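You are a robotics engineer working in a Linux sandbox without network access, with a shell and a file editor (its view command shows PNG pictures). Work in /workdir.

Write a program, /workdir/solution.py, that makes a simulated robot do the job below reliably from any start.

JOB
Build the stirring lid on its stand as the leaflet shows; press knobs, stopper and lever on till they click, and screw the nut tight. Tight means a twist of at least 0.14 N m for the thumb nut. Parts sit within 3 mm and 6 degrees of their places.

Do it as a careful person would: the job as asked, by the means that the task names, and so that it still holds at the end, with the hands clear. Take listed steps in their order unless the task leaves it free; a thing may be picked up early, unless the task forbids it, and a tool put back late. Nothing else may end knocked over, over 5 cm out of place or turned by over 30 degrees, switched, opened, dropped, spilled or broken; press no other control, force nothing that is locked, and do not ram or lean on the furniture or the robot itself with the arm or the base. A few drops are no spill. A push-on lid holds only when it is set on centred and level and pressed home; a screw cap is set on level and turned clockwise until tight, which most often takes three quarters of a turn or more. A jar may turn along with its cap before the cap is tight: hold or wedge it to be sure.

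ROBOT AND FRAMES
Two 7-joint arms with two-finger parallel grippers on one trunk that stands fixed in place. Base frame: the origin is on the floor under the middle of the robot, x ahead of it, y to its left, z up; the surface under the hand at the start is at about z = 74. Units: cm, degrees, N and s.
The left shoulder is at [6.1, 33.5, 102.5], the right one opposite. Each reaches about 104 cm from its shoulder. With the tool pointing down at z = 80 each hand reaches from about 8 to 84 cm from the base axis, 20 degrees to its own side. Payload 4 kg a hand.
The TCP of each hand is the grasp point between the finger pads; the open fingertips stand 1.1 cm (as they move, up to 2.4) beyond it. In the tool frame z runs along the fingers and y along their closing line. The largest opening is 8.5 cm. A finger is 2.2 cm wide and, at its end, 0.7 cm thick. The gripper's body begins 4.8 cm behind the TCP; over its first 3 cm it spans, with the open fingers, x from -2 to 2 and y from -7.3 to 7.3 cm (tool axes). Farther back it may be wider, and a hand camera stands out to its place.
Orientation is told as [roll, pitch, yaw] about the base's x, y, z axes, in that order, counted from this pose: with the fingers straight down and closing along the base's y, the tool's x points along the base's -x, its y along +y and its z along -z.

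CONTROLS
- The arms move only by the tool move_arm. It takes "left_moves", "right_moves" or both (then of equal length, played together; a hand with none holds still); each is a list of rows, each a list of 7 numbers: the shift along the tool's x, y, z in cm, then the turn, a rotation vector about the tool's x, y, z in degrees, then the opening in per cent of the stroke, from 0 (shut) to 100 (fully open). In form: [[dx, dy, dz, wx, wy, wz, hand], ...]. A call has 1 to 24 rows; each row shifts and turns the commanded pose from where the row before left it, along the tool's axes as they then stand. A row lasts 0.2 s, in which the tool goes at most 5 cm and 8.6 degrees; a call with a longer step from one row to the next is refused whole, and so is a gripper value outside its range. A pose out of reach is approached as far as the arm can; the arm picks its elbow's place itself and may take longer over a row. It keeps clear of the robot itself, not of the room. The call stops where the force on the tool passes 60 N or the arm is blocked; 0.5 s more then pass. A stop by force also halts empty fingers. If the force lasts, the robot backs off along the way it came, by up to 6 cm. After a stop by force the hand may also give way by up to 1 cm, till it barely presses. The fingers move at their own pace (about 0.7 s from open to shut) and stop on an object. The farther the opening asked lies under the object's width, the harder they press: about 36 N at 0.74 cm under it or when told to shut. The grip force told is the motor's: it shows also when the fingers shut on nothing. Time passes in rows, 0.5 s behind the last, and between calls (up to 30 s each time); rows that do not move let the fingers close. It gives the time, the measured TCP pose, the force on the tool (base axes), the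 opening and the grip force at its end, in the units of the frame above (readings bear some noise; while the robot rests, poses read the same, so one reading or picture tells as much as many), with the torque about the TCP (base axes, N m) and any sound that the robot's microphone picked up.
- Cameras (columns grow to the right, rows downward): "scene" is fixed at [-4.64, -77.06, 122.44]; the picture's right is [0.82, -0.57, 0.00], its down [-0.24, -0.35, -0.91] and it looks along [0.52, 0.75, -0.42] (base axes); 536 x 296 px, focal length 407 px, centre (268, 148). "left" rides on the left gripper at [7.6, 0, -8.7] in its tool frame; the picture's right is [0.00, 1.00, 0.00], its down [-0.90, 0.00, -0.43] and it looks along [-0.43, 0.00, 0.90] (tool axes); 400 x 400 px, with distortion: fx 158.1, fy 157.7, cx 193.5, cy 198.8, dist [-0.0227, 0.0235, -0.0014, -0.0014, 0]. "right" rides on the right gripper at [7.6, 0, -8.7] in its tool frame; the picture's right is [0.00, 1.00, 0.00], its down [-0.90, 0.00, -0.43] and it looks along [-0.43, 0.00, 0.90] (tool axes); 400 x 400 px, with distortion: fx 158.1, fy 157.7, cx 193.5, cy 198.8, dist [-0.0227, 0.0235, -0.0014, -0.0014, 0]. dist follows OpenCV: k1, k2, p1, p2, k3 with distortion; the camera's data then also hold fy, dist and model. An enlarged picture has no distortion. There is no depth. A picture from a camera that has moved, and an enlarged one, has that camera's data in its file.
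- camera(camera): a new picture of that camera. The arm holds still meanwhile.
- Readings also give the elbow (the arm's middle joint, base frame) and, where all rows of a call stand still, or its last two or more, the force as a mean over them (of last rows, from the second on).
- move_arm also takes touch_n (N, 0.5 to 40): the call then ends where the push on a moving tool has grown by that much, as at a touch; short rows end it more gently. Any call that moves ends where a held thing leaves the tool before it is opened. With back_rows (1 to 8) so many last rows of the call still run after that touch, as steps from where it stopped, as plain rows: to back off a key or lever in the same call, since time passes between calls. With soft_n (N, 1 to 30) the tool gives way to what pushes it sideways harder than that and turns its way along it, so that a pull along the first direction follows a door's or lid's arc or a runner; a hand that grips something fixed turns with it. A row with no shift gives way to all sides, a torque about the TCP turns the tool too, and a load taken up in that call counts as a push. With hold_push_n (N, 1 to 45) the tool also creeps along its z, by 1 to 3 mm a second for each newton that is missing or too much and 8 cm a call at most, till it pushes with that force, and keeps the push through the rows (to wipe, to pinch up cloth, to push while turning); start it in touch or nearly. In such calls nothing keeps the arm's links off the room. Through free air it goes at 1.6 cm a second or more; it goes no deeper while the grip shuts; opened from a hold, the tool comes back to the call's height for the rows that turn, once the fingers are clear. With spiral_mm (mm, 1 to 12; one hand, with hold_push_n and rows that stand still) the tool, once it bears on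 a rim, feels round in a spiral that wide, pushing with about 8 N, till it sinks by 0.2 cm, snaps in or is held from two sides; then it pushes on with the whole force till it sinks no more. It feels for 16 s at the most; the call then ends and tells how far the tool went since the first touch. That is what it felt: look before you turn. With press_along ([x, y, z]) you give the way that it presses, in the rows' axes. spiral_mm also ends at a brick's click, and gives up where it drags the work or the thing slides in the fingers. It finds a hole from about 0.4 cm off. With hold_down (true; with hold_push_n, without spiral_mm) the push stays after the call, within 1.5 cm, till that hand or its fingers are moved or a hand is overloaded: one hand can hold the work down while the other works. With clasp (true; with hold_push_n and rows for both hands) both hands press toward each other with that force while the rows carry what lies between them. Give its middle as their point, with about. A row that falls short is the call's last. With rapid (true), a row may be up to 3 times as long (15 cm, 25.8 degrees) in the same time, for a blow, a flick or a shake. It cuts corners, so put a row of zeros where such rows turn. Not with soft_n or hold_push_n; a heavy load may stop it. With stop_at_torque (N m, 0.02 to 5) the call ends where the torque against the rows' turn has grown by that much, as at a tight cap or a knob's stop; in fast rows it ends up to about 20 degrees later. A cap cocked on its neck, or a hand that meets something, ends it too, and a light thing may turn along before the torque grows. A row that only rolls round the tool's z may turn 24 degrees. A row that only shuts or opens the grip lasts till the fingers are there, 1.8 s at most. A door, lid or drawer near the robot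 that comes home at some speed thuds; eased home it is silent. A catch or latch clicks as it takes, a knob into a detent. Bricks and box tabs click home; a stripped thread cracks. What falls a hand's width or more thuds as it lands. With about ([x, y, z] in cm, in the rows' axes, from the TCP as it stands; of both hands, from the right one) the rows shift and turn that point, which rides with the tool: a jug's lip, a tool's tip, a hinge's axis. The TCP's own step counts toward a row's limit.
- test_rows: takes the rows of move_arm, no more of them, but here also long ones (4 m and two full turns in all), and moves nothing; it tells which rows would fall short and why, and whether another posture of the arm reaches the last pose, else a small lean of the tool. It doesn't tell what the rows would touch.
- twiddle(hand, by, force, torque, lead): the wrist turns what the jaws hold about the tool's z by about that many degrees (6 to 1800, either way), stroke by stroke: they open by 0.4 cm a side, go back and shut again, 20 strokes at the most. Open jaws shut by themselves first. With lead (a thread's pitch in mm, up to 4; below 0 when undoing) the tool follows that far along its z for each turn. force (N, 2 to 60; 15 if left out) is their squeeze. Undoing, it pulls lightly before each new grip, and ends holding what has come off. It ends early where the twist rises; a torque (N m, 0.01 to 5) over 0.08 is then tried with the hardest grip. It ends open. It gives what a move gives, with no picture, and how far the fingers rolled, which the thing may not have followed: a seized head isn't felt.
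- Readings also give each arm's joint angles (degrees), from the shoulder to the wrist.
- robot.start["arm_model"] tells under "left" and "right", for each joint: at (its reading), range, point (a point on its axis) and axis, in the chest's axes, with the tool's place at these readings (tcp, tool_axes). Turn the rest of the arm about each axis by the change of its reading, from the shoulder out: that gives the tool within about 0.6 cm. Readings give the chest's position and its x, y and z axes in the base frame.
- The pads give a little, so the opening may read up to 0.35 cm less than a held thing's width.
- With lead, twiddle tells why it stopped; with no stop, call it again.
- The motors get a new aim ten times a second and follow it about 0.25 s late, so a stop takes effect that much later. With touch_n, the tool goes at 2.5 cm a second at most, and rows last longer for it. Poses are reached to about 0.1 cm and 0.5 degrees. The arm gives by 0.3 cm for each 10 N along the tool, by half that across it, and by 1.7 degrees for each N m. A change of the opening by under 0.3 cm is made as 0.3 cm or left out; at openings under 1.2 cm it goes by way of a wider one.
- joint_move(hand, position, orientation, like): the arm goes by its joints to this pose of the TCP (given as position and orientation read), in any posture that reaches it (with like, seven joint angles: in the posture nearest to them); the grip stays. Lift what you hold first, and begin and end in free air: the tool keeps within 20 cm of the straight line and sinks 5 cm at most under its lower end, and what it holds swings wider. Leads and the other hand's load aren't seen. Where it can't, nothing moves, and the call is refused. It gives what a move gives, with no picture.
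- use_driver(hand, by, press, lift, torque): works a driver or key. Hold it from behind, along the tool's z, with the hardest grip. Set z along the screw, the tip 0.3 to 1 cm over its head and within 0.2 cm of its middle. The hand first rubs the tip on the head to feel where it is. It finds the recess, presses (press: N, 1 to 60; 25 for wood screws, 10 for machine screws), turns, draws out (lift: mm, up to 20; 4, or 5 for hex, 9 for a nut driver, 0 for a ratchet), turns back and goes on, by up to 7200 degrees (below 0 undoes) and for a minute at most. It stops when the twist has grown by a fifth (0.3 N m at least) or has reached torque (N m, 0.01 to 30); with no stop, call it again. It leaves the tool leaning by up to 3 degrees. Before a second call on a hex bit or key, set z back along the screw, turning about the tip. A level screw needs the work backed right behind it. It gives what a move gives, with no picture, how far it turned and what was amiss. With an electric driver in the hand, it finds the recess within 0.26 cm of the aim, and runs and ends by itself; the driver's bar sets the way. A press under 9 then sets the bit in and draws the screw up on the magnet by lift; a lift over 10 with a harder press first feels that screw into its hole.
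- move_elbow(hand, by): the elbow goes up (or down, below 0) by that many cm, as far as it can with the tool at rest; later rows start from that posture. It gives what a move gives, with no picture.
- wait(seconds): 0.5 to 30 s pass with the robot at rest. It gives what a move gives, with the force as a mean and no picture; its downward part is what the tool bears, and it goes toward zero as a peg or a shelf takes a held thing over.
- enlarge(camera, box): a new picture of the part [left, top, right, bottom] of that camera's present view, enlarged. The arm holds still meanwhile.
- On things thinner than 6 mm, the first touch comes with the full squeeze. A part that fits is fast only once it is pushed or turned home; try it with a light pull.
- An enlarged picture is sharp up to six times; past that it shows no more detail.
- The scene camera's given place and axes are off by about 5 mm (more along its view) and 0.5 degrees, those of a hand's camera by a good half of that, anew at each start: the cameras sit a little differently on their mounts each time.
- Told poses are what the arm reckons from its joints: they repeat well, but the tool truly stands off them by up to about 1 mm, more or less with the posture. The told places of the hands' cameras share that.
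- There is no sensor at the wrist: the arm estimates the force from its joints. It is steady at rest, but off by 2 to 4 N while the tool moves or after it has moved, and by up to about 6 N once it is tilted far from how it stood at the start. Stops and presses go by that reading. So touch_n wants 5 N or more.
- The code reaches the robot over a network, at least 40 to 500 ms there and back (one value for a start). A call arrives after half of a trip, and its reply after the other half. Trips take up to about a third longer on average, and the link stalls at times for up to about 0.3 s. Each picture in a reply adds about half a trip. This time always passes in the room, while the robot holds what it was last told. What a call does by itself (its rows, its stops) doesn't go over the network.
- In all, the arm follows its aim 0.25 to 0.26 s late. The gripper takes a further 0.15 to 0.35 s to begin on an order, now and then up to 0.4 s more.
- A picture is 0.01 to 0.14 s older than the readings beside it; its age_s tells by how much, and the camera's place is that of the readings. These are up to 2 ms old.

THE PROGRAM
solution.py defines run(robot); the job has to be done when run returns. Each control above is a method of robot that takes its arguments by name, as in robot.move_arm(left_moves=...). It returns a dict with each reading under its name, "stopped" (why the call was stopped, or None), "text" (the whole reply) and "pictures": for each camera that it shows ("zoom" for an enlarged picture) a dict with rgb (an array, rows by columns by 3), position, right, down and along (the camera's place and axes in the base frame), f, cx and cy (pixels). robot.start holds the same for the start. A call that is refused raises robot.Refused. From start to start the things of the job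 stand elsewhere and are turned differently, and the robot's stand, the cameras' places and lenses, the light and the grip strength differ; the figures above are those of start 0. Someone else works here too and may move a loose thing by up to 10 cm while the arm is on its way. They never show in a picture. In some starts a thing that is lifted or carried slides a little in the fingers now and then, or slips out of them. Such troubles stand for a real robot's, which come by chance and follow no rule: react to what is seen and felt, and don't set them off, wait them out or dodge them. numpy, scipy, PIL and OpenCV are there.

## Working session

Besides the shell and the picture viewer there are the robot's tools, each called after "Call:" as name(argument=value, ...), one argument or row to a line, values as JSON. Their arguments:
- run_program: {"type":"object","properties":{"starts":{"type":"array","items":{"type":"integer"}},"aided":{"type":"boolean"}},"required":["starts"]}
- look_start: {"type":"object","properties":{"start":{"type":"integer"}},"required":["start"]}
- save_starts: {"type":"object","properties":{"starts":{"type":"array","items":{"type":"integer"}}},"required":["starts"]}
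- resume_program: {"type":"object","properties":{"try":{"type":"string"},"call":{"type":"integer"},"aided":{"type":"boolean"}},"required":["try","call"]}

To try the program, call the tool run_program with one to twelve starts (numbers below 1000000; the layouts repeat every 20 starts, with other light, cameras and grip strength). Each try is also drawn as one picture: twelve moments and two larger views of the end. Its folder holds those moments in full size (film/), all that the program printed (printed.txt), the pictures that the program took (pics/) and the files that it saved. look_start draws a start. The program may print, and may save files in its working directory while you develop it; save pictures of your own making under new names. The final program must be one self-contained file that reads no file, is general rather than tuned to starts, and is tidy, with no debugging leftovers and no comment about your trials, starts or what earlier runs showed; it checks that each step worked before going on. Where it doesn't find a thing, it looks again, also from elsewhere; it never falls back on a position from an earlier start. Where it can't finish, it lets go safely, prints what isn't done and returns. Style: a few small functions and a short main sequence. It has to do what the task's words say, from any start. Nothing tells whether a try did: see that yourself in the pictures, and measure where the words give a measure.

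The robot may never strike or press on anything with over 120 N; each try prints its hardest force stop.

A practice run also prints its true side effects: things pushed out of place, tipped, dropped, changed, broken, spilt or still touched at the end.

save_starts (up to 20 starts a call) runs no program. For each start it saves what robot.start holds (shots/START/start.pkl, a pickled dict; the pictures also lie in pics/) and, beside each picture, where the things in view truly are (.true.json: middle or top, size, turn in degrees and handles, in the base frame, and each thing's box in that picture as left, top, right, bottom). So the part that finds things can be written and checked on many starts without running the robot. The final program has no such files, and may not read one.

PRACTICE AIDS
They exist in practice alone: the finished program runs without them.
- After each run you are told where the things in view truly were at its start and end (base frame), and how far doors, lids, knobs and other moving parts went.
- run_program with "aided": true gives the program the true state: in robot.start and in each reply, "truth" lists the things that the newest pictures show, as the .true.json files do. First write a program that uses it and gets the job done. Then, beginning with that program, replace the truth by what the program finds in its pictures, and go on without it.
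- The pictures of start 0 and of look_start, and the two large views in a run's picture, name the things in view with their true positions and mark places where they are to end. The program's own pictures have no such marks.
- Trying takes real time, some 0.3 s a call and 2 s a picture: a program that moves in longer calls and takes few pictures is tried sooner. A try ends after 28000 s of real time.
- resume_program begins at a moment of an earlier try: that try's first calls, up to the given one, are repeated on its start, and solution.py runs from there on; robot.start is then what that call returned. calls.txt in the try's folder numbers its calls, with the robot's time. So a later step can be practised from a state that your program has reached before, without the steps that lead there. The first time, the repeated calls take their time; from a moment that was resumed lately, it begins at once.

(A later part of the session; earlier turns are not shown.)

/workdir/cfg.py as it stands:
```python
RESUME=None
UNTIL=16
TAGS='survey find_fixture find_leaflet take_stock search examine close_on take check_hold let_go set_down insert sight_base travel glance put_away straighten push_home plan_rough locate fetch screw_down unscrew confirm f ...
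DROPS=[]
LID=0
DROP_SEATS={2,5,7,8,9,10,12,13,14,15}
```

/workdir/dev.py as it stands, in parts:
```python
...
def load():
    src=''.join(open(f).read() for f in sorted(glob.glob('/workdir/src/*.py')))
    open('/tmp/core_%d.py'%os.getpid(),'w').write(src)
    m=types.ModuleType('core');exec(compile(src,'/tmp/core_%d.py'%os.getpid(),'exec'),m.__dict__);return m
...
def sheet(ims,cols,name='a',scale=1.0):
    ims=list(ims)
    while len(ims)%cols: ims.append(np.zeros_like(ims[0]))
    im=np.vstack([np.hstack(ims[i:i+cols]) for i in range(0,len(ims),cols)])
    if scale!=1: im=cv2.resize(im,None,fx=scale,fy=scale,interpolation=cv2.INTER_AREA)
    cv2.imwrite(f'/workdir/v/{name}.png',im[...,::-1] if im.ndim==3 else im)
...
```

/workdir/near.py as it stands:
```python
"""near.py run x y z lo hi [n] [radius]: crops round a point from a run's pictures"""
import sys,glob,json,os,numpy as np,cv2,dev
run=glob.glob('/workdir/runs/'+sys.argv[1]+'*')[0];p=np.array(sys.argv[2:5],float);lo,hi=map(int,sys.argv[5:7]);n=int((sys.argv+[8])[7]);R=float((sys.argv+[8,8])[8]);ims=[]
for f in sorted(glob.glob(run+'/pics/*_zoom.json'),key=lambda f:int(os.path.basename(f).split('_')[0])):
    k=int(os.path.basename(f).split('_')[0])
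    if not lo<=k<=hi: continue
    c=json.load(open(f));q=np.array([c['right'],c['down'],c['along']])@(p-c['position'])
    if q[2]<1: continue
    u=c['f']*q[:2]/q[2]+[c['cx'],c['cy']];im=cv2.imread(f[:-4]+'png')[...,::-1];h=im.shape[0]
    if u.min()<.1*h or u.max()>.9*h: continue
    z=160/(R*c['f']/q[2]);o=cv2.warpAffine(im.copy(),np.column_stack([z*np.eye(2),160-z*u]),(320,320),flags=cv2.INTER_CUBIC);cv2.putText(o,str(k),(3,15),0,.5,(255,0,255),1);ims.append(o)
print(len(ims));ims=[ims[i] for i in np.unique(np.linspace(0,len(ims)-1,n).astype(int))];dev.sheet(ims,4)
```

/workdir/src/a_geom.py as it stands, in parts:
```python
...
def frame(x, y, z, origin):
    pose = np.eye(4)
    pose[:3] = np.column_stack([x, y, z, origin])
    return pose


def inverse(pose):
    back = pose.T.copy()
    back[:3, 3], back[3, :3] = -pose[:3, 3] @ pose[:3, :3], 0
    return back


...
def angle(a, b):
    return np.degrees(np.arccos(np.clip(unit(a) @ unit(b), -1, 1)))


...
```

View /workdir/v/a.png

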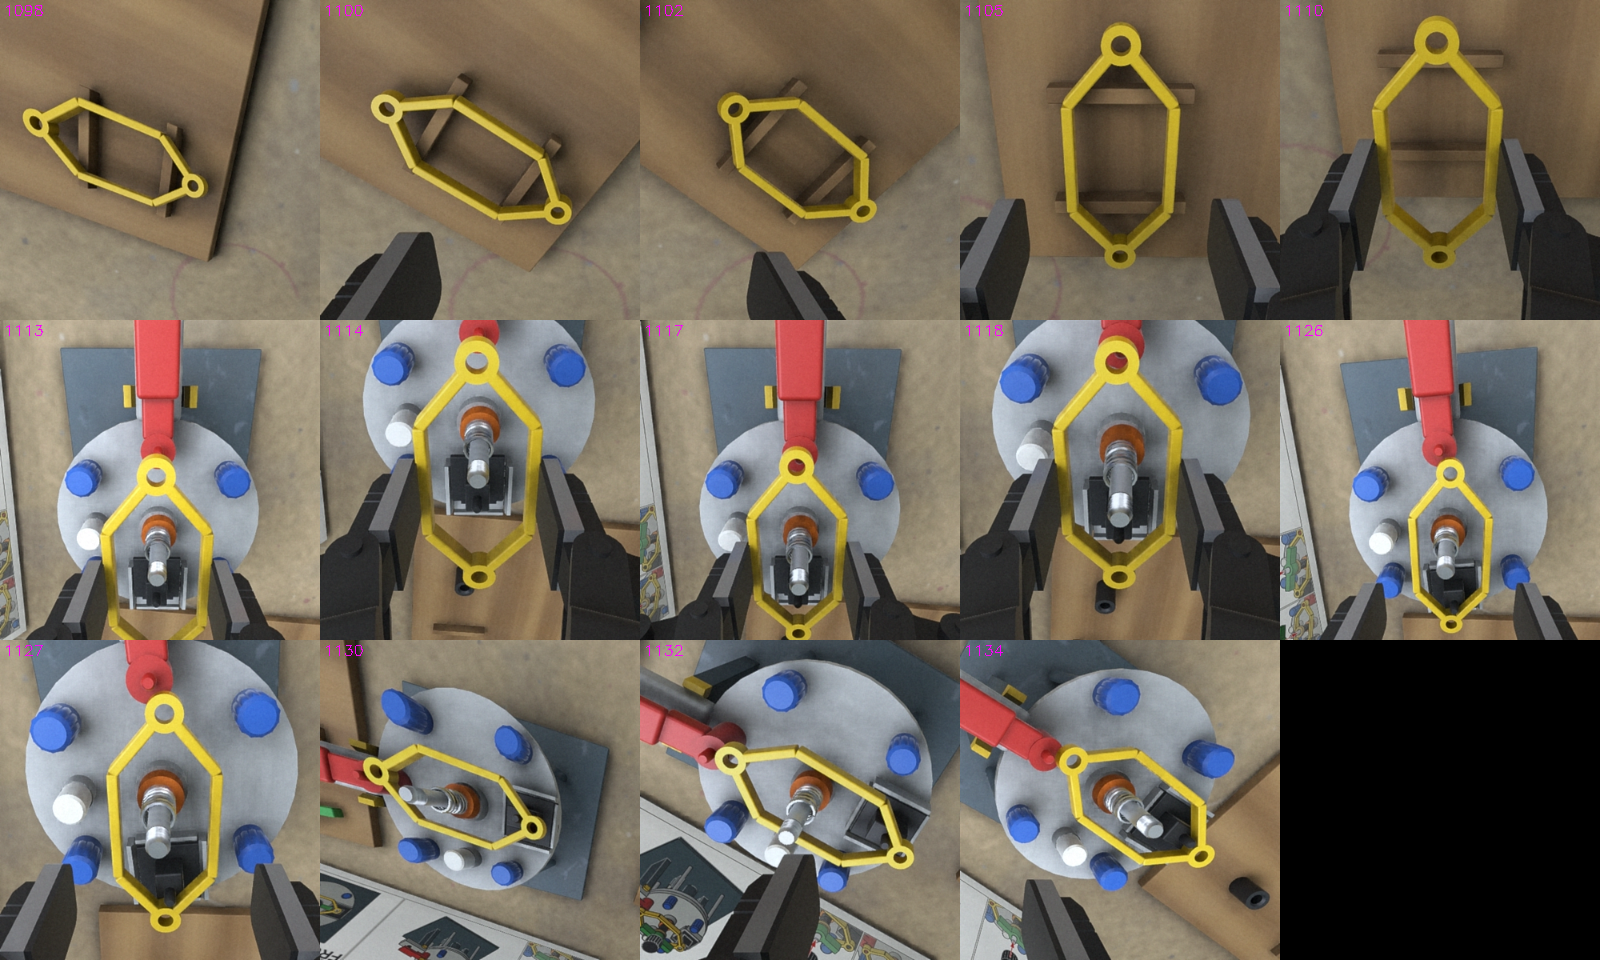

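```bash
cd /workdir && python - <<'E'
import glob,os
calls=[l.split() for l in open('runs/049_start47/calls.txt')]
k=0
for c in calls:
    if c[3] in('move_arm','enlarge','camera'): k+=1
    if 1105<=k<=1130: print(c,k,os.path.exists(f'runs/049_start47/pics/{k}_zoom.png'))
print(k,max(int(os.path.basename(f).split('_')[0]) for f in glob.glob('runs/049_start47/pics/*')))
E
cat dev_run.py; cat dev.py | head -80
```

```text
1035 1358
"""dev harness: traces, state snapshots; config in cfg.py (RESUME=(run, seat index), UNTIL)"""
import dev,numpy as np,os,pickle,time,functools,traceback,cfg
C=dev.load();np.set_printoptions(precision=2,suppress=True,linewidth=200)
K=dev.kinds(C);SH={id(k.shape):n for n,k in K.items()};TN={getattr(C,v).name:k for k,v in dev.NAMES.items()}
def ps(T,shape=None):
    m=T[:3,3] if shape is None else C.apply(T,shape.middle)
    return '%s t%.1f y%.1f'%(m,C.angle(T[:3,2],C.Z),C.heading(T[:3,0]))
def desc(p):
    if not p: return None
    a,b=p.start.part@p.grasp,p.end.part@p.grasp
    return '%s %.1f w%.1f pick(%.1f tilt %.0f yaw %.0f o%.1f) place(%.1f tilt %.0f yaw %.0f o%.1f) end tilt %.0f'%(p.arm.side[0],p.cost,p.width,p.start.cost,C.angle(a[:3,2],-C.Z),C.heading(-a[:3,0]),p.start.opening,p.end.cost,C.angle(b[:3,2],-C.Z),C.heading(-b[:3,0]),p.end.opening,C.angle(p.end.part[:3,2],C.Z))
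def save(b,r,name):
    D=dict(n=r.n,table=b.table,readings={k:v for k,v in b.arms[0].readings.items() if k.startswith(('left_','right_'))},model={k:r.start[k] for k in('arm_model','chest position')},
      arms=[{k:v for k,v in vars(a).items() if k in('opening','mount','skew','balance','shunned')} for a in b.arms],things=[(t.kind.name,{k:v for k,v in vars(t).items() if k not in('kind','shape')}) for t in b.things])
    pickle.dump(D,open(f'state_{name}.pkl','wb'));print('STATE',name,'call',r.n,'cpu %.0f'%time.process_time(),file=r.log,flush=True)
def restore(r,path):
    D=pickle.load(open(path,'rb'));r.start={**r.start,**D['readings'],**D['model']};r.last.update(r.start);b=C.Bench(r);r.n=D['n'];b.table=D['table'];b.unseen=0.
    for a,d in zip(b.arms,D['arms']): vars(a).update(d)
    for n,d in D['things']: t=C.Thing(K[n]);vars(t).update(d);b.things.append(t)
    return b
FITS=[];C.ALWAYS=getattr(cfg,'ALWAYS',False)
def trace(r):
    stack=[];init=C.View.__init__
    def vinit(v,*a): init(v,*a);v.n=r.n
    C.View.__init__=vinit
    def true(name,m):
        T=[t for t in r.last.get('truth') or [] if t['name']==TN.get(name)]
        if not T: return ''
        t=min(T,key=lambda t:np.linalg.norm(t['centre']-m));return 'ERR %s true t%d y%d'%(m-t['centre'],t['tilt'],t['yaw'])
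    def wrap(name,show=None):
        f=getattr(C,name,None)
        if f is None: return
        def g(*a,**k):
            stack.append(name);old=r.tag
            if not show: r.tag=name
            try: out=f(*a,**k)
            except C.Trouble as e:
                if not getattr(e,'told',0): print('   TROUBLE',name,e,file=r.log,flush=True);e.told=1
                raise
            finally: stack.pop();r.tag=old
            if show:
                s=show(out,*a,**k)
                if s is not None: print('  ',name,s,file=r.log,flush=True)
            return out
        setattr(C,name,g)
    def sfit(out,shape,pose,views,*a,**k):
        if {'recognise','find_fixture','find_leaflet','take_stock','refit','restock','seen_in_hand'}&set(stack) or stack[-1:]==['straighten']: return None
        n=SH.get(id(shape),'?');m=C.apply(out[0],shape.middle)
        FITS.append(dict(name=n,stack=list(stack),pose=pose,views=[v.n for v in views],args=a,reach=k.get('reach'),out=out,blockers=[(SH[id(s)],p) for s,p in k.get('blockers',())],truth=[t for t in r.last.get('truth') or [] if t['name']==TN.get(n)]))
        if k.get('reach')==.1: return 'stay %.2f'%out[1]
        return '%s %.2f %s moved %s %s'%(n,out[1],ps(out[0],shape),m-C.apply(pose,shape.middle),true(n,m))
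    def shand(out,kind,pose,view):
        m=C.apply(out,kind.shape.middle);n=kind.name
        FITS.append(dict(name=n,stack=['check_hold'],pose=pose,views=[view.n],reach=.1,out=(out,0),truth=[t for t in r.last.get('truth') or [] if t['name']==TN.get(n)]))
        return '%s %s moved %s %s'%(n,ps(out,kind.shape),m-C.apply(pose,kind.shape.middle),true(n,m))
    wrap('seen_in_hand',shand);wrap('fit',sfit);wrap('refit',sfit)
    wrap('recognise',lambda out,kind,*a,**k:None if out[1]<.25 and 'survey' in stack else '%s %.2f %s %s'%(kind.name,out[1],ps(out[0],kind.shape),true(kind.name,C.apply(out[0],kind.shape.middle))))
    wrap('plan_move',lambda out,*a,**k:desc(out));wrap('fit_mount',lambda out,*a,**k:'%.2f'%out);wrap('lower',lambda out,*a,**k:'%.2f'%out);wrap('hole_shows',lambda out,*a,**k:'%.2f'%out)
    for n in cfg.TAGS: wrap(n)
    go=C.go
    def go2(b,a,goal,straight=False):  # GOTRACE
        j0=a.reading('joint angles');fin=a.posture(goal);out=go(b,a,goal,straight)
        if not out: print('   GOFAIL',a.side,'goal',goal[:3,3],'tilt %.0f yaw %.0f'%(C.angle(goal[:3,2],-C.Z),C.heading(-goal[:3,0])),'miss',C.difference(a.pose,goal),'want',fin and fin[0],'from',j0,'now',a.reading('joint angles'),file=r.log,flush=True)
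        if not out and getattr(cfg,'STOP_GOFAIL',0): S.append(1)
        if len(S)>=getattr(cfg,'STOP_GOFAIL',99): raise KeyError('stop')
        return out
    S=[];C.go=go2
    call=C.Arm.call;was={}
    def g(a,name,**k):
        out=call(a,name,**k)
        if not a.held or name=='twiddle': was.pop(a.side,None)
        elif out.get('truth'):
            m=C.apply(a.pose@a.hold,a.held.shape.middle);T=[t for t in out['truth'] if t['name']==TN[a.held.kind.name]]
            if not T: return out
            t=min(T,key=lambda t:np.linalg.norm(t['centre']-m));p=C.apply(C.inverse(a.pose),t['centre']);tilt=t['tilt']-C.angle((a.pose@a.hold)[:3,2],C.Z)
            q=was.setdefault(a.side,(p,tilt))
            if np.linalg.norm(p-q[0])>.2 or abs(tilt-q[1])>3.5:
                print('   SLIDE',a.held.kind.name,'tool',p-q[0],'world',a.pose[:3,:3]@(p-q[0]),'tilt %.0f true t%d y%d w%.2f'%(tilt-q[1],t['tilt'],t['yaw'],a.width),file=r.log,flush=True);was[a.side]=(p,tilt)
        return out
    C.Arm.call=g
def droptest(r):
    """practice only: opens the fingers once for each part, to try the recovery"""
    rng=np.random.default_rng(int(r.start['pictures']['scene']['rgb'].sum()));S=dict(k=None);call=C.Arm.call
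    def g(a,name,**k):
        out=call(a,name,**k)
        if getattr(cfg,'LID',0):
            if S['k'] is not None and a.held and r.tag=='sight_base':
                S['k']=None;d=C.turn(C.Z,rng.uniform(0,360))[:3,0]*rng.uniform(.3,5.5);up=C.raised(a.pose,max(rng.uniform(0,2),S['top']-C.foot(a.held.shape,a.pose@a.hold)[2]))
                a.move(up,C.shift(*d)@up)
                was=a.opening;print('   DROP',a.held.kind.name,d,C.apply(a.pose@a.hold,a.held.shape.middle),file=r.log)
                a.grip(a.width+1.0);a.grip(0 if was==0 else was);raise C.Trouble('it was dropped for the test')
            return out
        if S['k'] is not None and a.held and name in('move_arm','joint_move') and r.tag in('take','travel','insert') and not k.get('touch_n'):
            S['k']-=1
            over=np.linalg.norm((C.apply(a.pose@a.hold,a.held.shape.middle)-S['seat'])[:2])<2
            if S['k']<0 and (not over or rng.random()<.12):
                S['k']=None
                if getattr(cfg,'MID',0):
                    way=(S['seat']-C.apply(a.pose@a.hold,a.held.shape.middle))*[1,1,0]*rng.uniform(.25,.75);a.move(C.raised(a.pose,7),C.shift(*way)@C.raised(a.pose,7))
                was=a.opening;print('   DROP',a.held.kind.name,r.tag,C.apply(a.pose@a.hold,a.held.shape.middle),file=r.log)
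                a.grip(a.width+1.0);a.grip(0 if was==0 else was);raise C.Trouble('it was dropped for the test')
        return out
    C.Arm.call=g
    def arm(i,b):
        S['seat']=C.apply(b.seat_pose(C.SEATS[i]),C.SEATS[i].kind.shape.middle)
        S['top']=b.table+15.2
        S['k']=int(rng.choice(cfg.DROPS)) if i in cfg.DROP_SEATS else None
    return arm
def run(robot):
    r=dev.Tap(robot);trace(r);arm=droptest(r) if getattr(cfg,'DROPS',None) else None
    install=C.install;first=cfg.RESUME[1] if cfg.RESUME else 0
    class Done(Exception): pass
    def inst(b,seat):
        i=[s is seat for s in C.SEATS].index(True)
        if i<first: return
        save(b,r,i)
        if i>=cfg.UNTIL: raise Done
        print('=====',i,seat.kind.name,file=r.log)
        if arm: arm(i,b)
        try: install(b,seat)
        except C.Trouble as e:
            print('FAILED',i,e);print('   TROUBLE FAILED',e,file=r.log)
            if not arm or i<2: raise
            t=next(t for t in b.all(seat.kind) if not t.fitted);t.fitted=True
    C.install=inst;straighten=C.straighten
    C.straighten=lambda b,k:straighten(b,k) if not(k is C.LEVER and first>9 and not b.one(C.NUT).fitted) else None
    if arm: C.print=lambda *a:None
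    try:
        if cfg.RESUME: b=restore(r,'/workdir/runs/%s/state_%d.pkl'%cfg.RESUME)
        else: b=C.Bench(r);C.survey(b)
        if getattr(cfg,'EXP',None): return cfg.EXP(C,b,r)
        try: C.build(b);save(b,r,16)
        except Done: pass
        for a in b.arms: C.park(b,a)
    except C.Trouble as e: print('trouble',e)
    except Exception: print(traceback.format_exc()[-600:])
    finally: r.save();pickle.dump(FITS,open('fits.pkl','wb'));print('cpu %.0f'%time.process_time(),file=r.log)
"""development helpers (not part of the solution)"""
import glob,json,pickle,time,os,sys,types
import numpy as np,cv2
def load():
    src=''.join(open(f).read() for f in sorted(glob.glob('/workdir/src/*.py')))
    open('/tmp/core_%d.py'%os.getpid(),'w').write(src)
    m=types.ModuleType('core');exec(compile(src,'/tmp/core_%d.py'%os.getpid(),'exec'),m.__dict__);return m
class Tap:
    """logs every call; keeps what is needed to rebuild the views"""
    def __init__(s,robot,n0=0):
        s._r=robot;s.start=robot.start;s.Refused=robot.Refused;s.n=n0;s.tag='';s.log=open('calls.log','w');s.more=open('more.log','w');s.meta=[];s.last=dict(robot.start)
    def __getattr__(s,name):
        def f(**kw):
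            t=time.time();s.n+=1
            short={k:(v if not k.endswith('moves') else (len(v),np.round(np.sum(v,0)[:6],2).tolist(),round(v[-1][6],1))) for k,v in kw.items()}
            short=' '.join(f'{k[0] if k.endswith("moves") else k}={v}' for k,v in short.items() if k not in('position','orientation','like')).replace(', ',',')
            try: r=getattr(s._r,name)(**kw)
            except s.Refused as e:
                print(s.n,s.tag,name,short,'REFUSED',e,file=s.log,flush=True);raise
            s.last.update(r)
            side=kw.get('hand') or kw.get('camera') or ('left' if 'left_moves' in kw else 'right')
            if name in('enlarge','camera'):
                s.meta.append(dict(n=s.n,tag=s.tag,side=side,read={k:v for k,v in s.last.items() if k.startswith(side+'_')},truth=r.get('truth')))
                print(s.n,s.tag,name,short,'%.1fs'%(time.time()-t),file=s.log,flush=True)
            else:
                extra=[l for l in r['text'].split('\n') if not l.startswith(('left_','right_','time','chest','stopped')) and 'joints allow' not in l]
                print(s.n,s.tag,name,short,'->',*[str(r.get(side+'_'+k)).replace(', ',',') for k in('position','orientation','force','gripper_width')],r['stopped'] or '',*extra,file=s.log,flush=True)
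                print(s.n,r.get('time'),'%.1fs'%(time.time()-t),*[r.get(side+'_'+k) for k in('moment','grasp_force','joint angles')],file=s.more,flush=True)
            return r
        return f
    def save(s):
        pickle.dump(s.meta,open('meta.pkl','wb'))
class FakeArm:
    def __init__(s,side): s.side=side;s.mount=np.eye(4);s.skew=np.eye(4);s.balance=np.ones(3)
def views(C,run,arms=None,lo=0,hi=1e9):
    """rebuilds the views of a run: list of views with .tag and .n"""
    arms=arms or {k:FakeArm(k) for k in('left','right')};out=[]
    M=pickle.load(open(run+'/meta.pkl','rb'))
    F=sorted(glob.glob(run+'/pics/*_zoom.json'),key=lambda f:int(os.path.basename(f).split('_')[0]))[-len(M):]
    for m,f in zip(M,F):
        f=[f]
        if m['side']=='scene' or not lo<=m['n']<=hi: continue
        p=json.load(open(f[0]));p['rgb']=cv2.imread(f[0][:-4]+'png')[...,::-1].copy()
        a=arms[m['side']];r=m['read'];T=np.eye(4)
        T[:3,:3]=C.Rotation.from_euler('xyz',r[a.side+'_orientation'],degrees=True).as_matrix()
        a.told=C.placed(T@C.DOWN,r[a.side+'_position']);a.width=r[a.side+'_gripper_width']
        v=C.View(p,a);v.tag=m['tag'];v.n=m['n'];v.truth=m.get('truth');out.append(v)
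    return out,arms
def truth(s):
    th={}
    for c in ['scene','left','right']:
        for t in json.load(open(f'/workdir/shots/{s%20}/pics/000_{c}.true.json'))['things']: th[t['name'],tuple(t['centre'])]=t
    return list(th.values())
def sheet(ims,cols,name='a',scale=1.0):
    ims=list(ims)
    while len(ims)%cols: ims.append(np.zeros_like(ims[0]))
    im=np.vstack([np.hstack(ims[i:i+cols]) for i in range(0,len(ims),cols)])
    if scale!=1: im=cv2.resize(im,None,fx=scale,fy=scale,interpolation=cv2.INTER_AREA)
    cv2.imwrite(f'/workdir/v/{name}.png',im[...,::-1] if im.ndim==3 else im)
def overlay(C,view,items,zoom=2,crop=None,allEdges=False,gamma=1.0):
    """items: (shape,pose[,colour]); crop=(world point, radius cm) -> 400x400 tile"""
    if crop is None: x0,y0,size=0,0,view.rgb.shape[1];out=size*zoom
    else:
        c=view.project(np.array(crop[0],float));r=crop[1]*view.scale(np.array(crop[0],float));x0,y0,size=c[0]-r,c[1]-r,2*r;out=200*zoom
    k=out/size
    im=cv2.warpAffine(view.rgb,np.array([[k,0,-x0*k],[0,k,-y0*k]]),(out,out),flags=cv2.INTER_CUBIC)
    if gamma!=1: im=(255*(im/255.)**gamma).astype('u1')
    for it in items:
        shape,pose=it[:2];col=it[2] if len(it)>2 else (255,0,255)
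        eye=C.apply(C.inverse(pose),view.camera[:3,3])
        if allEdges:
            f=(shape.faces*C.unit(shape.points-eye)[:,None]).sum(2)<0
            i=np.flatnonzero((f[:,0]!=f[:,1])|(f.all(1)&((shape.faces[:,0]*shape.faces[:,1]).sum(1)<.85)))
            i=i[shape.entries(eye,shape.points[i]).min(1)>.998]
        else: i=shape.outline(eye)[0]
        for p in (view.project(C.apply(pose,shape.points[i]))-[x0,y0])*k:
            if abs(p).max()<1e4: cv2.circle(im,(int(p[0]*8),int(p[1]*8)),7,col,-1,cv2.LINE_AA,3)
    return im
def rectify(C,view,pose,xs,ys,res=40,grid=True):
    """the picture seen on the plane z=0 of pose"""
```

```bash
cd /workdir && cat > cmap.py <<'E'
"""cmap.py RUN lo hi: calls with their picture numbers"""
import glob,os,sys
run=glob.glob('runs/'+sys.argv[1]+'*')[0];lo,hi=map(int,sys.argv[2:4])
calls=[l.split() for l in open(run+'/calls.txt')]
Z=sorted(int(os.path.basename(f).split('_')[0]) for f in glob.glob(run+'/pics/*_zoom.json'))
print(len(Z),sum(c[3]=='enlarge' for c in calls));it=iter(Z);k=0;out=[]
for c in calls:
    if c[3]=='enlarge': k=next(it)
    if lo<=k<=hi: out.append(f'{c[0]}@{c[1]} '+(f'pic{k}' if c[3]=='enlarge' else c[3][:5]))
print('; '.join(out))
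E
python cmap.py 049_start47 1105 1130; ls runs/049_start47/pics | sort -n | awk -F_ '$1>=1117 && $1<=1127' | tr '\n' ' '
```

```text
429 429
1041@1635.2 pic1105; 1042@1636.5 move_; 1043@1639.4 move_; 1044@1641.2 move_; 1045@1642.8 move_; 1046@1643.0 pic1110; 1047@1646.3 joint; 1048@1647.6 move_; 1049@1647.8 pic1113; 1050@1648.1 pic1114; 1051@1649.4 move_; 1052@1649.6 pic1117; 1053@1650.0 pic1118; 1054@1651.3 move_; 1055@1653.3 move_; 1056@1666.2 move_; 1057@1667.3 move_; 1058@1668.3 move_; 1059@1669.6 move_; 1060@1671.3 move_; 1061@1671.5 pic1126; 1062@1671.9 pic1127; 1063@1677.5 joint; 1064@1678.5 move_; 1065@1678.7 pic1130; 1066@1680.6 move_
1117_zoom.json 1117_zoom.png 1118_zoom.json 1118_zoom.png 1126_zoom.json 1126_zoom.png 1127_zoom.json 1127_zoom.png 
```

```bash
cd /workdir && cat > solution.py <<'E'
import numpy as np
def show(tag,r):
    print(tag,{k:r[k] for k in r if k in('left_position','left_orientation','left_force','left_moment','left_gripper_width','stopped')})
    print('   ',[l for l in r['text'].split('\n') if not l.startswith(('left_','right_','time','chest'))])
    for t in r.get('truth') or []:
        if t['name'] in('link frame','spout shutter','thumb lever','pouring lid'): print('   ',t['name'],t['centre'],t['yaw'],t['tilt'],t.get('foot_top_z'))
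def run(robot):
    show('start',robot.start)
    show('pic',robot.enlarge(camera='left',box=[130,150,270,290]))
    show('lower',robot.move_arm(left_moves=[[0,0,1.1/8,0,0,0,0]]*8+[[0]*7],touch_n=6.0))
    show('pic',robot.enlarge(camera='left',box=[130,150,270,290]))
    show('spiral',robot.move_arm(left_moves=[[0]*7]*3,hold_push_n=8.0,spiral_mm=4.0,press_along=[0,0,1]))
    show('pic',robot.enlarge(camera='left',box=[130,150,270,290]))
E
```

```text
(no output)
```

Call:
resume_program(
  try="049_start47",
  call=1054,
  aided=true,
)

```text
start 47: the program ran to its end; ended at 1671 s after 5 calls; force stops 1, the hardest at 60 N; side effects: sl link is still touched; picture: runs/050_start47/film.png
truly, at the start (base frame, cm): stirring paddle middle [49.4, 23.7, 81.9], turned -96.0 degrees; pouring lid middle [35.2, 26.2, 76.6], turned 100.0 degrees; spout shutter middle [45.8, -18.8, 76.4], turned -169.0 degrees; short spring middle [44.0, -23.9, 75.8], turned -177.0 degrees; link frame middle [50.5, 34.5, 76.3], turned -96.0 degrees; shaft seal middle [39.4, -11.5, 75.6], turned -4.0 degrees; long spring middle [40.0, -21.7, 76.1], turned 99.0 degrees; thrust washer middle [47.4, -12.7, 76.1], turned -90.0 degrees; drive bar middle [52.4, -15.0, 75.7], turned -90.0 degrees; clamp knob middle [53.3, -32.7, 74.7], turned -55.0 degrees; clamp knob middle [47.1, -23.8, 75.9], turned 8.0 degrees; clamp knob middle [37.1, -26.1, 75.9], turned -28.0 degrees; clamp knob middle [42.8, -12.6, 75.9], turned -7.0 degrees; vent stopper middle [47.4, -28.3, 76.3], turned -90.0 degrees; thumb lever middle [52.4, -26.0, 76.7], turned -90.0 degrees; thumb nut middle [30.7, -26.5, 75.2], turned -89.0 degrees
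truly, at the end (base frame, cm): stirring paddle middle [48.0, 4.0, 81.8], turned -90.0 degrees; pouring lid middle [48.0, 1.3, 82.9], turned -90.0 degrees; spout shutter middle [48.1, 8.0, 84.5], turned 90.0 degrees; short spring middle [48.0, -5.3, 84.0], turned 148.0 degrees; link frame middle [47.9, 4.4, 85.9], turned -94.0 degrees; shaft seal middle [48.0, 3.9, 84.0], turned -49.0 degrees; long spring middle [48.1, 3.9, 85.3], turned 101.0 degrees; thrust washer middle [47.4, -12.7, 76.1], turned -90.0 degrees; drive bar middle [52.7, -14.8, 75.7], turned -85.0 degrees; clamp knob middle [44.2, 6.9, 83.8], turned 117.0 degrees; clamp knob middle [44.2, 0.9, 83.8], turned 161.0 degrees; clamp knob middle [51.8, 0.9, 83.8], turned -68.0 degrees; clamp knob middle [51.8, 6.9, 83.8], turned 117.0 degrees; vent stopper middle [51.6, 3.9, 83.9], turned -83.0 degrees; thumb lever middle [48.0, -3.2, 84.3], turned -90.0 degrees; thumb nut middle [30.7, -26.5, 75.2], turned -89.0 degrees
 shutter [48.1, 7.4, 84.7] 90.0 5 [83.3, 86.1]
    link frame [48.1, 3.8, 86.6] -90.0 0 [86.2, 86.9]
    thumb lever [48.0, -3.0, 84.3] -90.0 0 [82.8, 85.8]
pic {'stopped': None}
    ['2.83 times; it has an f, cx and cy of its own']
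    pouring lid [48.0, 1.4, 82.9] -90.0 0 [81.5, 84.3]
    spout shutter [48.1, 7.4, 84.7] 90.0 5 [83.3, 86.1]
    link frame [48.1, 3.8, 86.6] -90.0 0 [86.2, 86.9]
    thumb lever [48.0, -3.0, 84.3] -90.0 0 [82.8, 85.8]
lower {'stopped': "stopped in row 7 (left hand): the force on the tool changed by as much as was asked; the commanded pose now lies on the row's line, as far along as the tool got", 'left_position': [48.15, 3.95, 88.21], 'left_orientation': [-0.2, -0.2, 89.9], 'left_force': [-0.9, 1.7, 0.9], 'left_moment': [-0.15, -0.21, 0.06], 'left_gripper_width': 4.2}
    ["left joints allow a turn about the tool's z of: [170.0, -280.0]", 'stops so far: 1, the hardest at 60 N', "stopped in row 7 (left hand): the force on the tool changed by as much as was asked; the commanded pose now lies on the row's line, as far along as the tool got"]
    pouring lid [48.0, 1.4, 82.9] -90.0 0 [81.5, 84.3]
    spout shutter [48.1, 7.5, 84.7] 90.0 5 [83.3, 86.0]
    link frame [48.1, 3.8, 86.2] -90.0 1 [85.8, 86.6]
    thumb lever [48.0, -3.0, 84.3] -90.0 0 [82.8, 85.8]
pic {'stopped': None}
    ['2.83 times; it has an f, cx and cy of its own']
    pouring lid [48.0, 1.4, 82.9] -90.0 0 [81.5, 84.3]
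    spout shutter [48.1, 7.5, 84.7] 90.0 5 [83.3, 86.0]
    link frame [48.1, 3.8, 86.2] -90.0 1 [85.8, 86.6]
    thumb lever [48.0, -3.0, 84.3] -90.0 0 [82.8, 85.8]
spiral {'stopped': None, 'left_position': [47.95, 4.54, 87.79], 'left_orientation': [0.0, -1.5, 86.0], 'left_force': [-0.5, 4.9, 6.2], 'left_moment': [0.27, -0.15, -0.02], 'left_gripper_width': 4.2}
    ["left joints allow a turn about the tool's z of: [160.0, -280.0]", 'the left tool went since the first touch: [-0.22, 0.59, -0.36]', 'stops so far: 1, the hardest at 60 N']
    pouring lid [48.0, 1.3, 82.9] -90.0 0 [81.5, 84.3]
    spout shutter [48.1, 8.0, 84.5] 90.0 0 [83.3, 85.8]
    link frame [47.9, 4.4, 85.9] -94.0 4 [85.1, 86.6]
    thumb lever [48.0, -3.2, 84.3] -90.0 0 [82.8, 85.8]
pic {'stopped': None}
    ['2.83 times; it has an f, cx and cy of its own']
    pouring lid [48.0, 1.3, 82.9] -90.0 0 [81.5, 84.3]
    spout shutter [48.1, 8.0, 84.5] 90.0 0 [83.3, 85.8]
    link frame [47.9, 4.4, 85.9] -94.0 4 [85.1, 86.6]
    thumb lever [48.0, -3.2, 84.3] -90.0 0 [82.8, 85.8]
```

```bash
cd /workdir && python near.py 049_start47 48 3.7 84.5 480 935 35 7.5; python - <<'E'
import cv2
im=cv2.imread('/workdir/v/a.png');print(im.shape)
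E
```

```text
28
(2240, 1280, 3)
```

View /workdir/v/a.png

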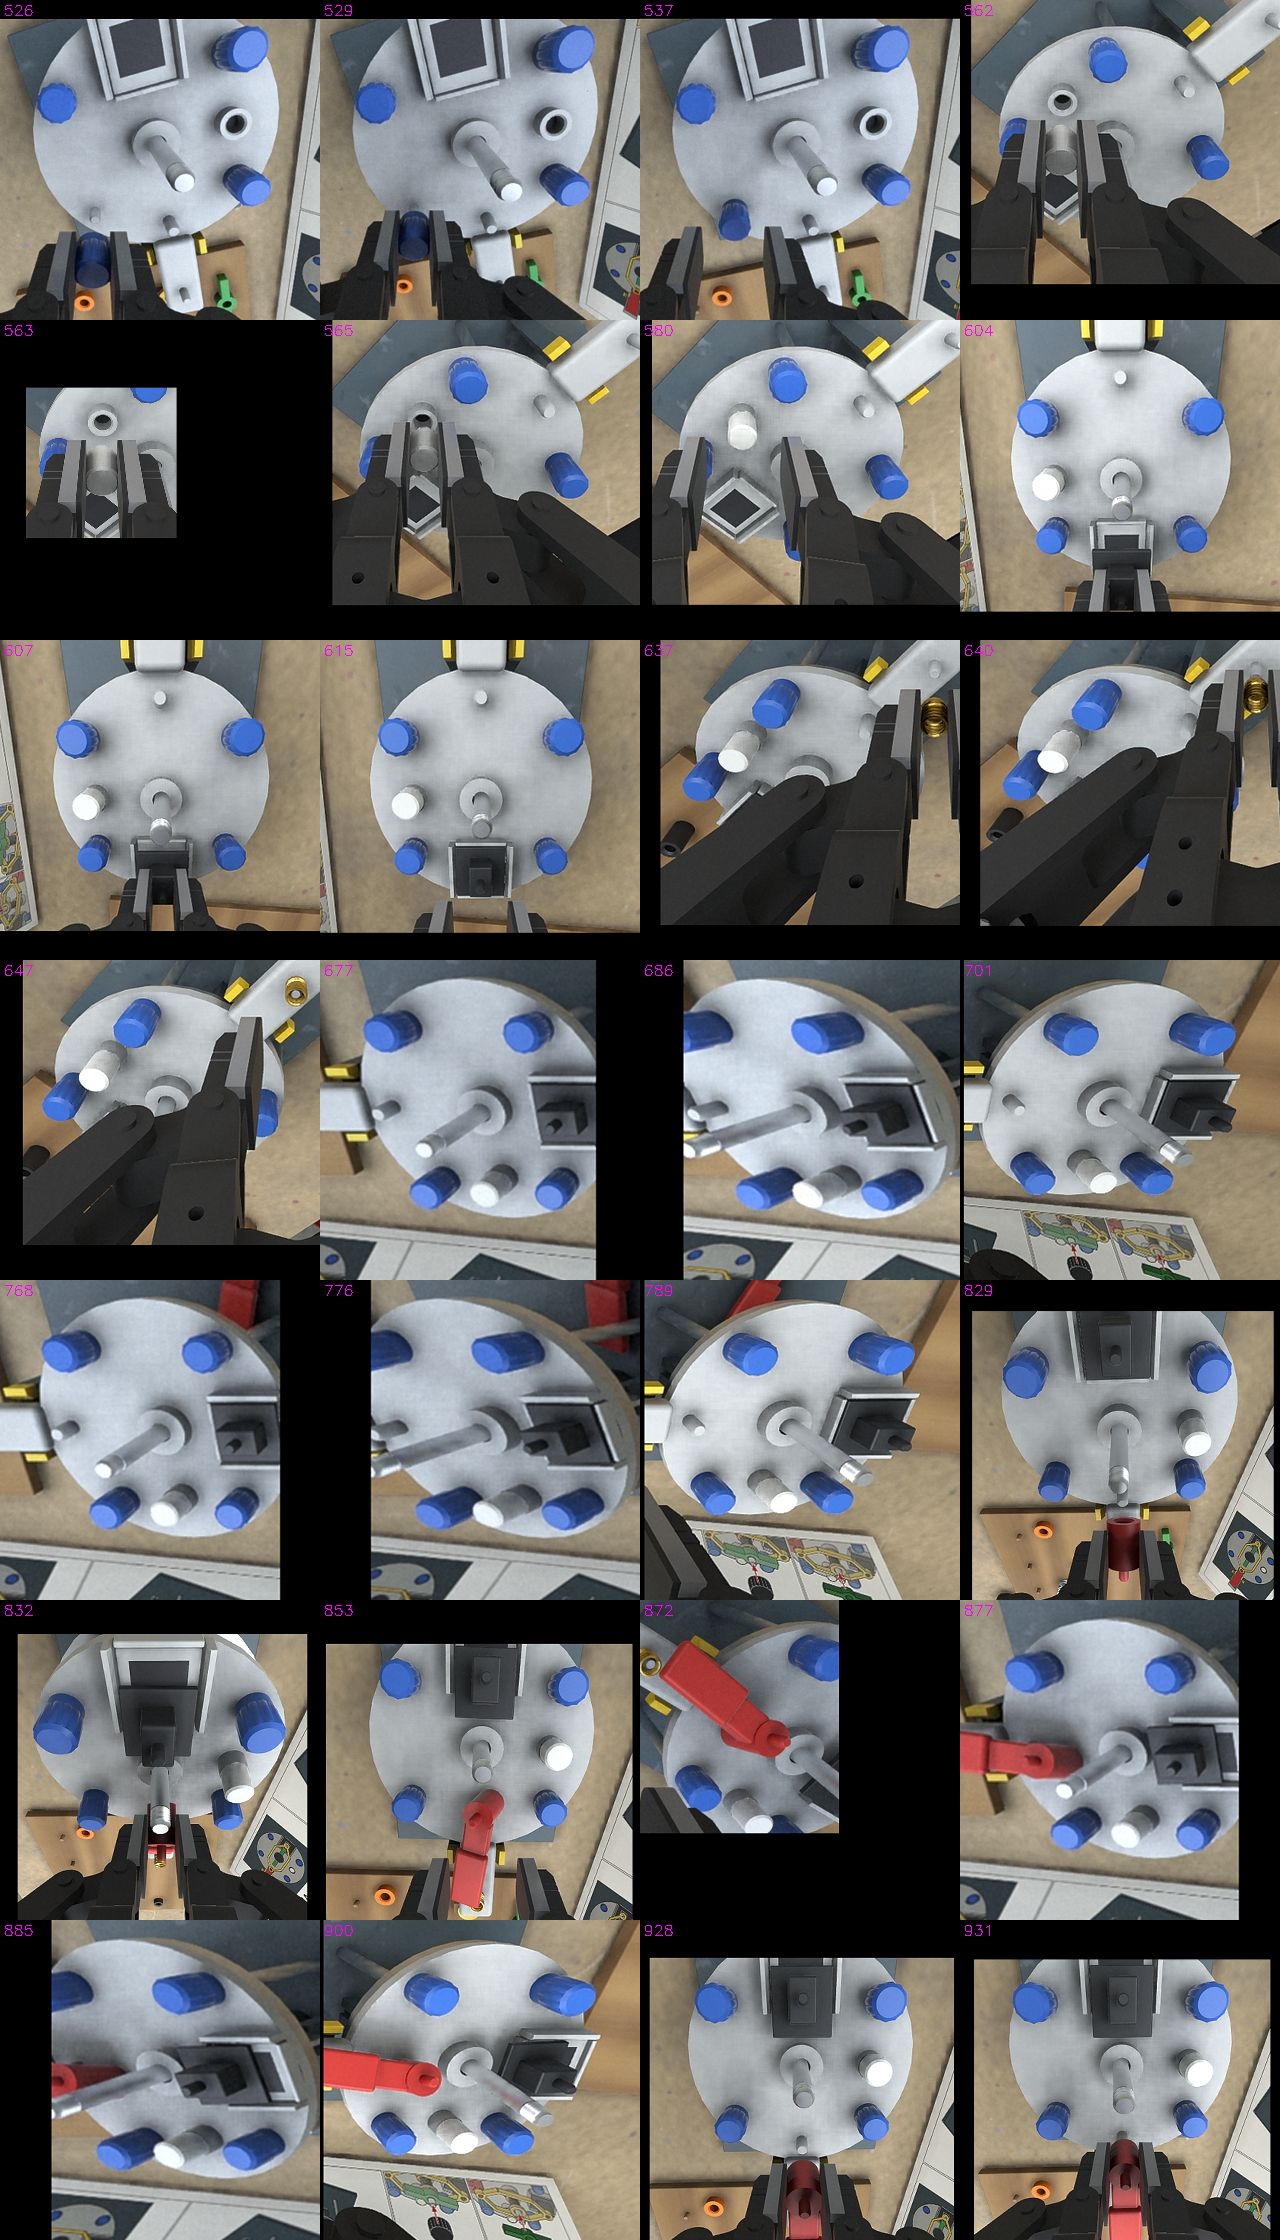

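```bash
cd /workdir && cat > pv.py <<'E'
"""pv.py RUN lo hi [cols]: zoom pictures of a run with tool poses"""
import glob,json,os,cv2,dev,sys,numpy as np
C=dev.load();run=glob.glob('runs/'+sys.argv[1]+'*')[0];lo,hi=map(int,sys.argv[2:4]);ims=[]
for k in range(lo,hi+1):
    f=f'{run}/pics/{k:03d}_zoom.png'
    if os.path.exists(f):
        im=cv2.resize(cv2.imread(f)[...,::-1],(300,300));cv2.putText(im,str(k),(3,15),0,.5,(255,0,255),1);ims.append(im)
        c=json.load(open(f[:-3]+'json'));T=C.frame(c['right'],c['down'],c['along'],c['position'])@C.inverse(C.CAMERA)
        print(k,'cam',np.round(c['position'],1),'tcp',T[:3,3].round(1),'z',T[:3,2].round(2),'tilt %.0f'%C.angle(T[:3,2],-C.Z))
dev.sheet(ims,int((sys.argv+[5])[4]))
E
python pv.py 049_start47 805 856; python cmap.py 049_start47 815 856
```

```text
808 cam [32.5  5.7 93.3] tcp [41.7  8.3 86.9] z [ 0.25  0.07 -0.97] tilt 15
810 cam [40.4 -6.3 95.5] tcp [49.6 -3.8 89.1] z [ 0.25  0.07 -0.97] tilt 15
820 cam [31.5  9.8 89.2] tcp [39.7  6.8 81.6] z [ 0.13 -0.04 -0.99] tilt 8
825 cam [31.4  9.9 88.7] tcp [39.5  6.9 81.2] z [ 0.13 -0.05 -0.99] tilt 8
829 cam [48.2 10.1 96.7] tcp [48.1  0.5 90.3] z [-0.   -0.26 -0.97] tilt 15
830 cam [48.2 10.1 96.7] tcp [48.1  0.5 90.3] z [-0.   -0.26 -0.97] tilt 15
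832 cam [48.  10.1 94.6] tcp [48.   0.6 88.1] z [ 0.   -0.24 -0.97] tilt 14
833 cam [48.  10.1 94.6] tcp [48.   0.6 88.1] z [ 0.   -0.24 -0.97] tilt 14
853 cam [47.9  6.8 98.8] tcp [48.2 -0.8 90.1] z [ 0.  0. -1.] tilt 0
854 cam [47.9  6.8 98.8] tcp [48.2 -0.8 90.1] z [ 0.  0. -1.] tilt 0
429 429
761@1236.8 pic820; 762@1238.0 move_; 763@1241.1 move_; 764@1242.6 move_; 765@1244.3 move_; 766@1244.5 pic825; 767@1246.5 move_; 768@1250.0 joint; 769@1251.2 move_; 770@1251.4 pic829; 771@1251.8 pic830; 772@1253.3 move_; 773@1253.4 pic832; 774@1253.8 pic833; 775@1256.1 move_; 776@1257.6 move_; 777@1263.9 move_; 778@1265.6 move_; 779@1267.4 move_; 780@1271.6 move_; 781@1272.7 move_; 782@1274.0 move_; 783@1275.5 move_; 784@1277.5 move_; 785@1279.7 joint; 786@1280.8 move_; 787@1282.0 move_; 788@1286.0 move_; 789@1287.3 move_; 790@1289.3 move_; 791@1291.0 move_; 792@1292.5 move_; 793@1292.7 pic853; 794@1293.0 pic854; 795@1296.3 joint; 796@1297.4 move_
```

View /workdir/v/a.png

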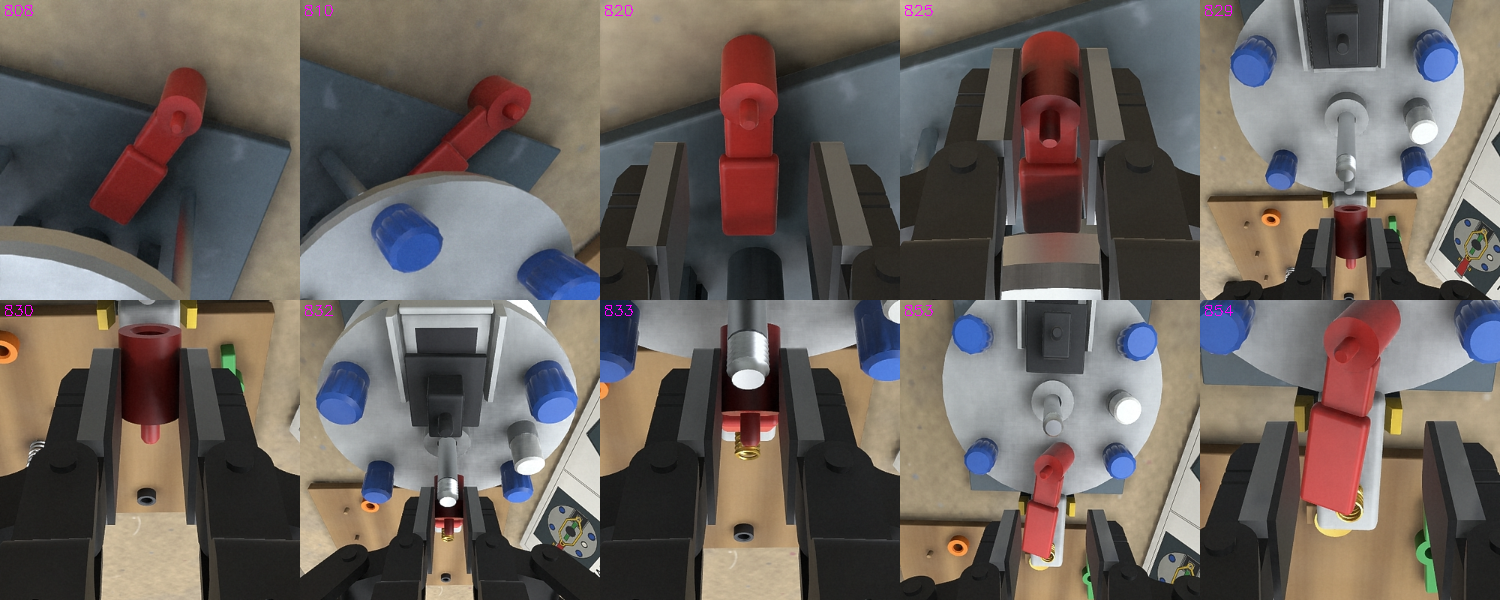

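```bash
cd /workdir && python pv.py 049_start47 648 668 6; python cmap.py 049_start47 648 670; cp v/a.png v/b.png;  python pv.py 049_start47 728 760 6; python cmap.py 049_start47 728 765; python - <<'E'
import cv2,numpy as np
a,b=cv2.imread('/workdir/v/b.png'),cv2.imread('/workdir/v/a.png');cv2.imwrite('/workdir/v/b.png',np.vstack([a,b]))
E
```

```text
648 cam [ 53.4 -10.6  98.6] tcp [48.  -5.2 89.9] z [-0.01  0.   -1.  ] tilt 0
652 cam [ 50.6 -15.3  94.2] tcp [ 43.  -15.3  85.6] z [-0. -0. -1.] tilt 0
655 cam [ 42.4 -26.   94.7] tcp [ 40.5 -18.6  86. ] z [-0. -0. -1.] tilt 0
657 cam [ 50.7 -36.6  94.3] tcp [ 46.9 -30.   85.6] z [-0.  0. -1.] tilt 0
661 cam [ 52.4 -30.7  90.5] tcp [ 52.4 -23.1  81.8] z [-0.  0. -1.] tilt 0
666 cam [ 52.4 -30.5  90. ] tcp [ 52.5 -22.9  81.3] z [-0. -0. -1.] tilt 0
429 429
594@972.5 pic648; 595@976.3 joint; 596@977.3 move_; 597@977.5 pic652; 598@981.8 joint; 599@982.9 move_; 600@983.1 pic655; 601@984.9 move_; 602@985.1 pic657; 603@987.2 move_; 604@990.3 joint; 605@991.4 move_; 606@991.5 pic661; 607@992.8 move_; 608@995.6 move_; 609@996.9 move_; 610@998.6 move_; 611@998.8 pic666; 612@1000.5 move_; 613@1002.0 move_; 614@1003.9 joint; 615@1006.6 joint; 616@1008.4 move_; 617@1013.8 joint; 618@1019.1 joint; 619@1024.5 joint; 620@1025.6 move_
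730 cam [26.8  2.  87.7] tcp [34.2  4.  79.1] z [ 0.01  0.   -1.  ] tilt 0
742 cam [32.7 14.7 92.5] tcp [40.  16.7 83.8] z [-0. -0. -1.] tilt 0
744 cam [24.5  4.  92.9] tcp [31.1  7.8 84.2] z [ 0.  0. -1.] tilt 0
746 cam [32.8 -6.6 92.5] tcp [39.3 -2.7 83.8] z [ 0.  0. -1.] tilt 0
751 cam [22.5  1.2 83.9] tcp [33.1  3.7 80.1] z [ 0.49  0.12 -0.87] tilt 30
756 cam [22.7  0.6 83.5] tcp [33.2  3.8 79.7] z [ 0.48  0.14 -0.87] tilt 30
429 429
673@1100.7 pic730; 674@1102.0 move_; 675@1104.4 move_; 676@1106.2 move_; 677@1107.8 move_; 678@1109.1 move_; 679@1111.4 joint; 680@1113.7 joint; 681@1114.8 move_; 682@1117.7 joint; 683@1120.4 joint; 684@1121.5 move_; 685@1121.7 pic742; 686@1123.5 move_; 687@1123.7 pic744; 688@1125.5 move_; 689@1125.7 pic746; 690@1128.8 move_; 691@1131.3 joint; 692@1133.5 joint; 693@1134.6 move_; 694@1134.8 pic751; 695@1136.0 move_; 696@1139.1 move_; 697@1141.1 move_; 698@1142.8 move_; 699@1142.9 pic756; 700@1144.5 move_; 701@1150.1 joint; 702@1153.0 joint; 703@1154.9 move_; 704@1156.5 move_; 705@1161.4 joint; 706@1166.3 joint; 707@1171.2 joint; 708@1172.2 move_
```

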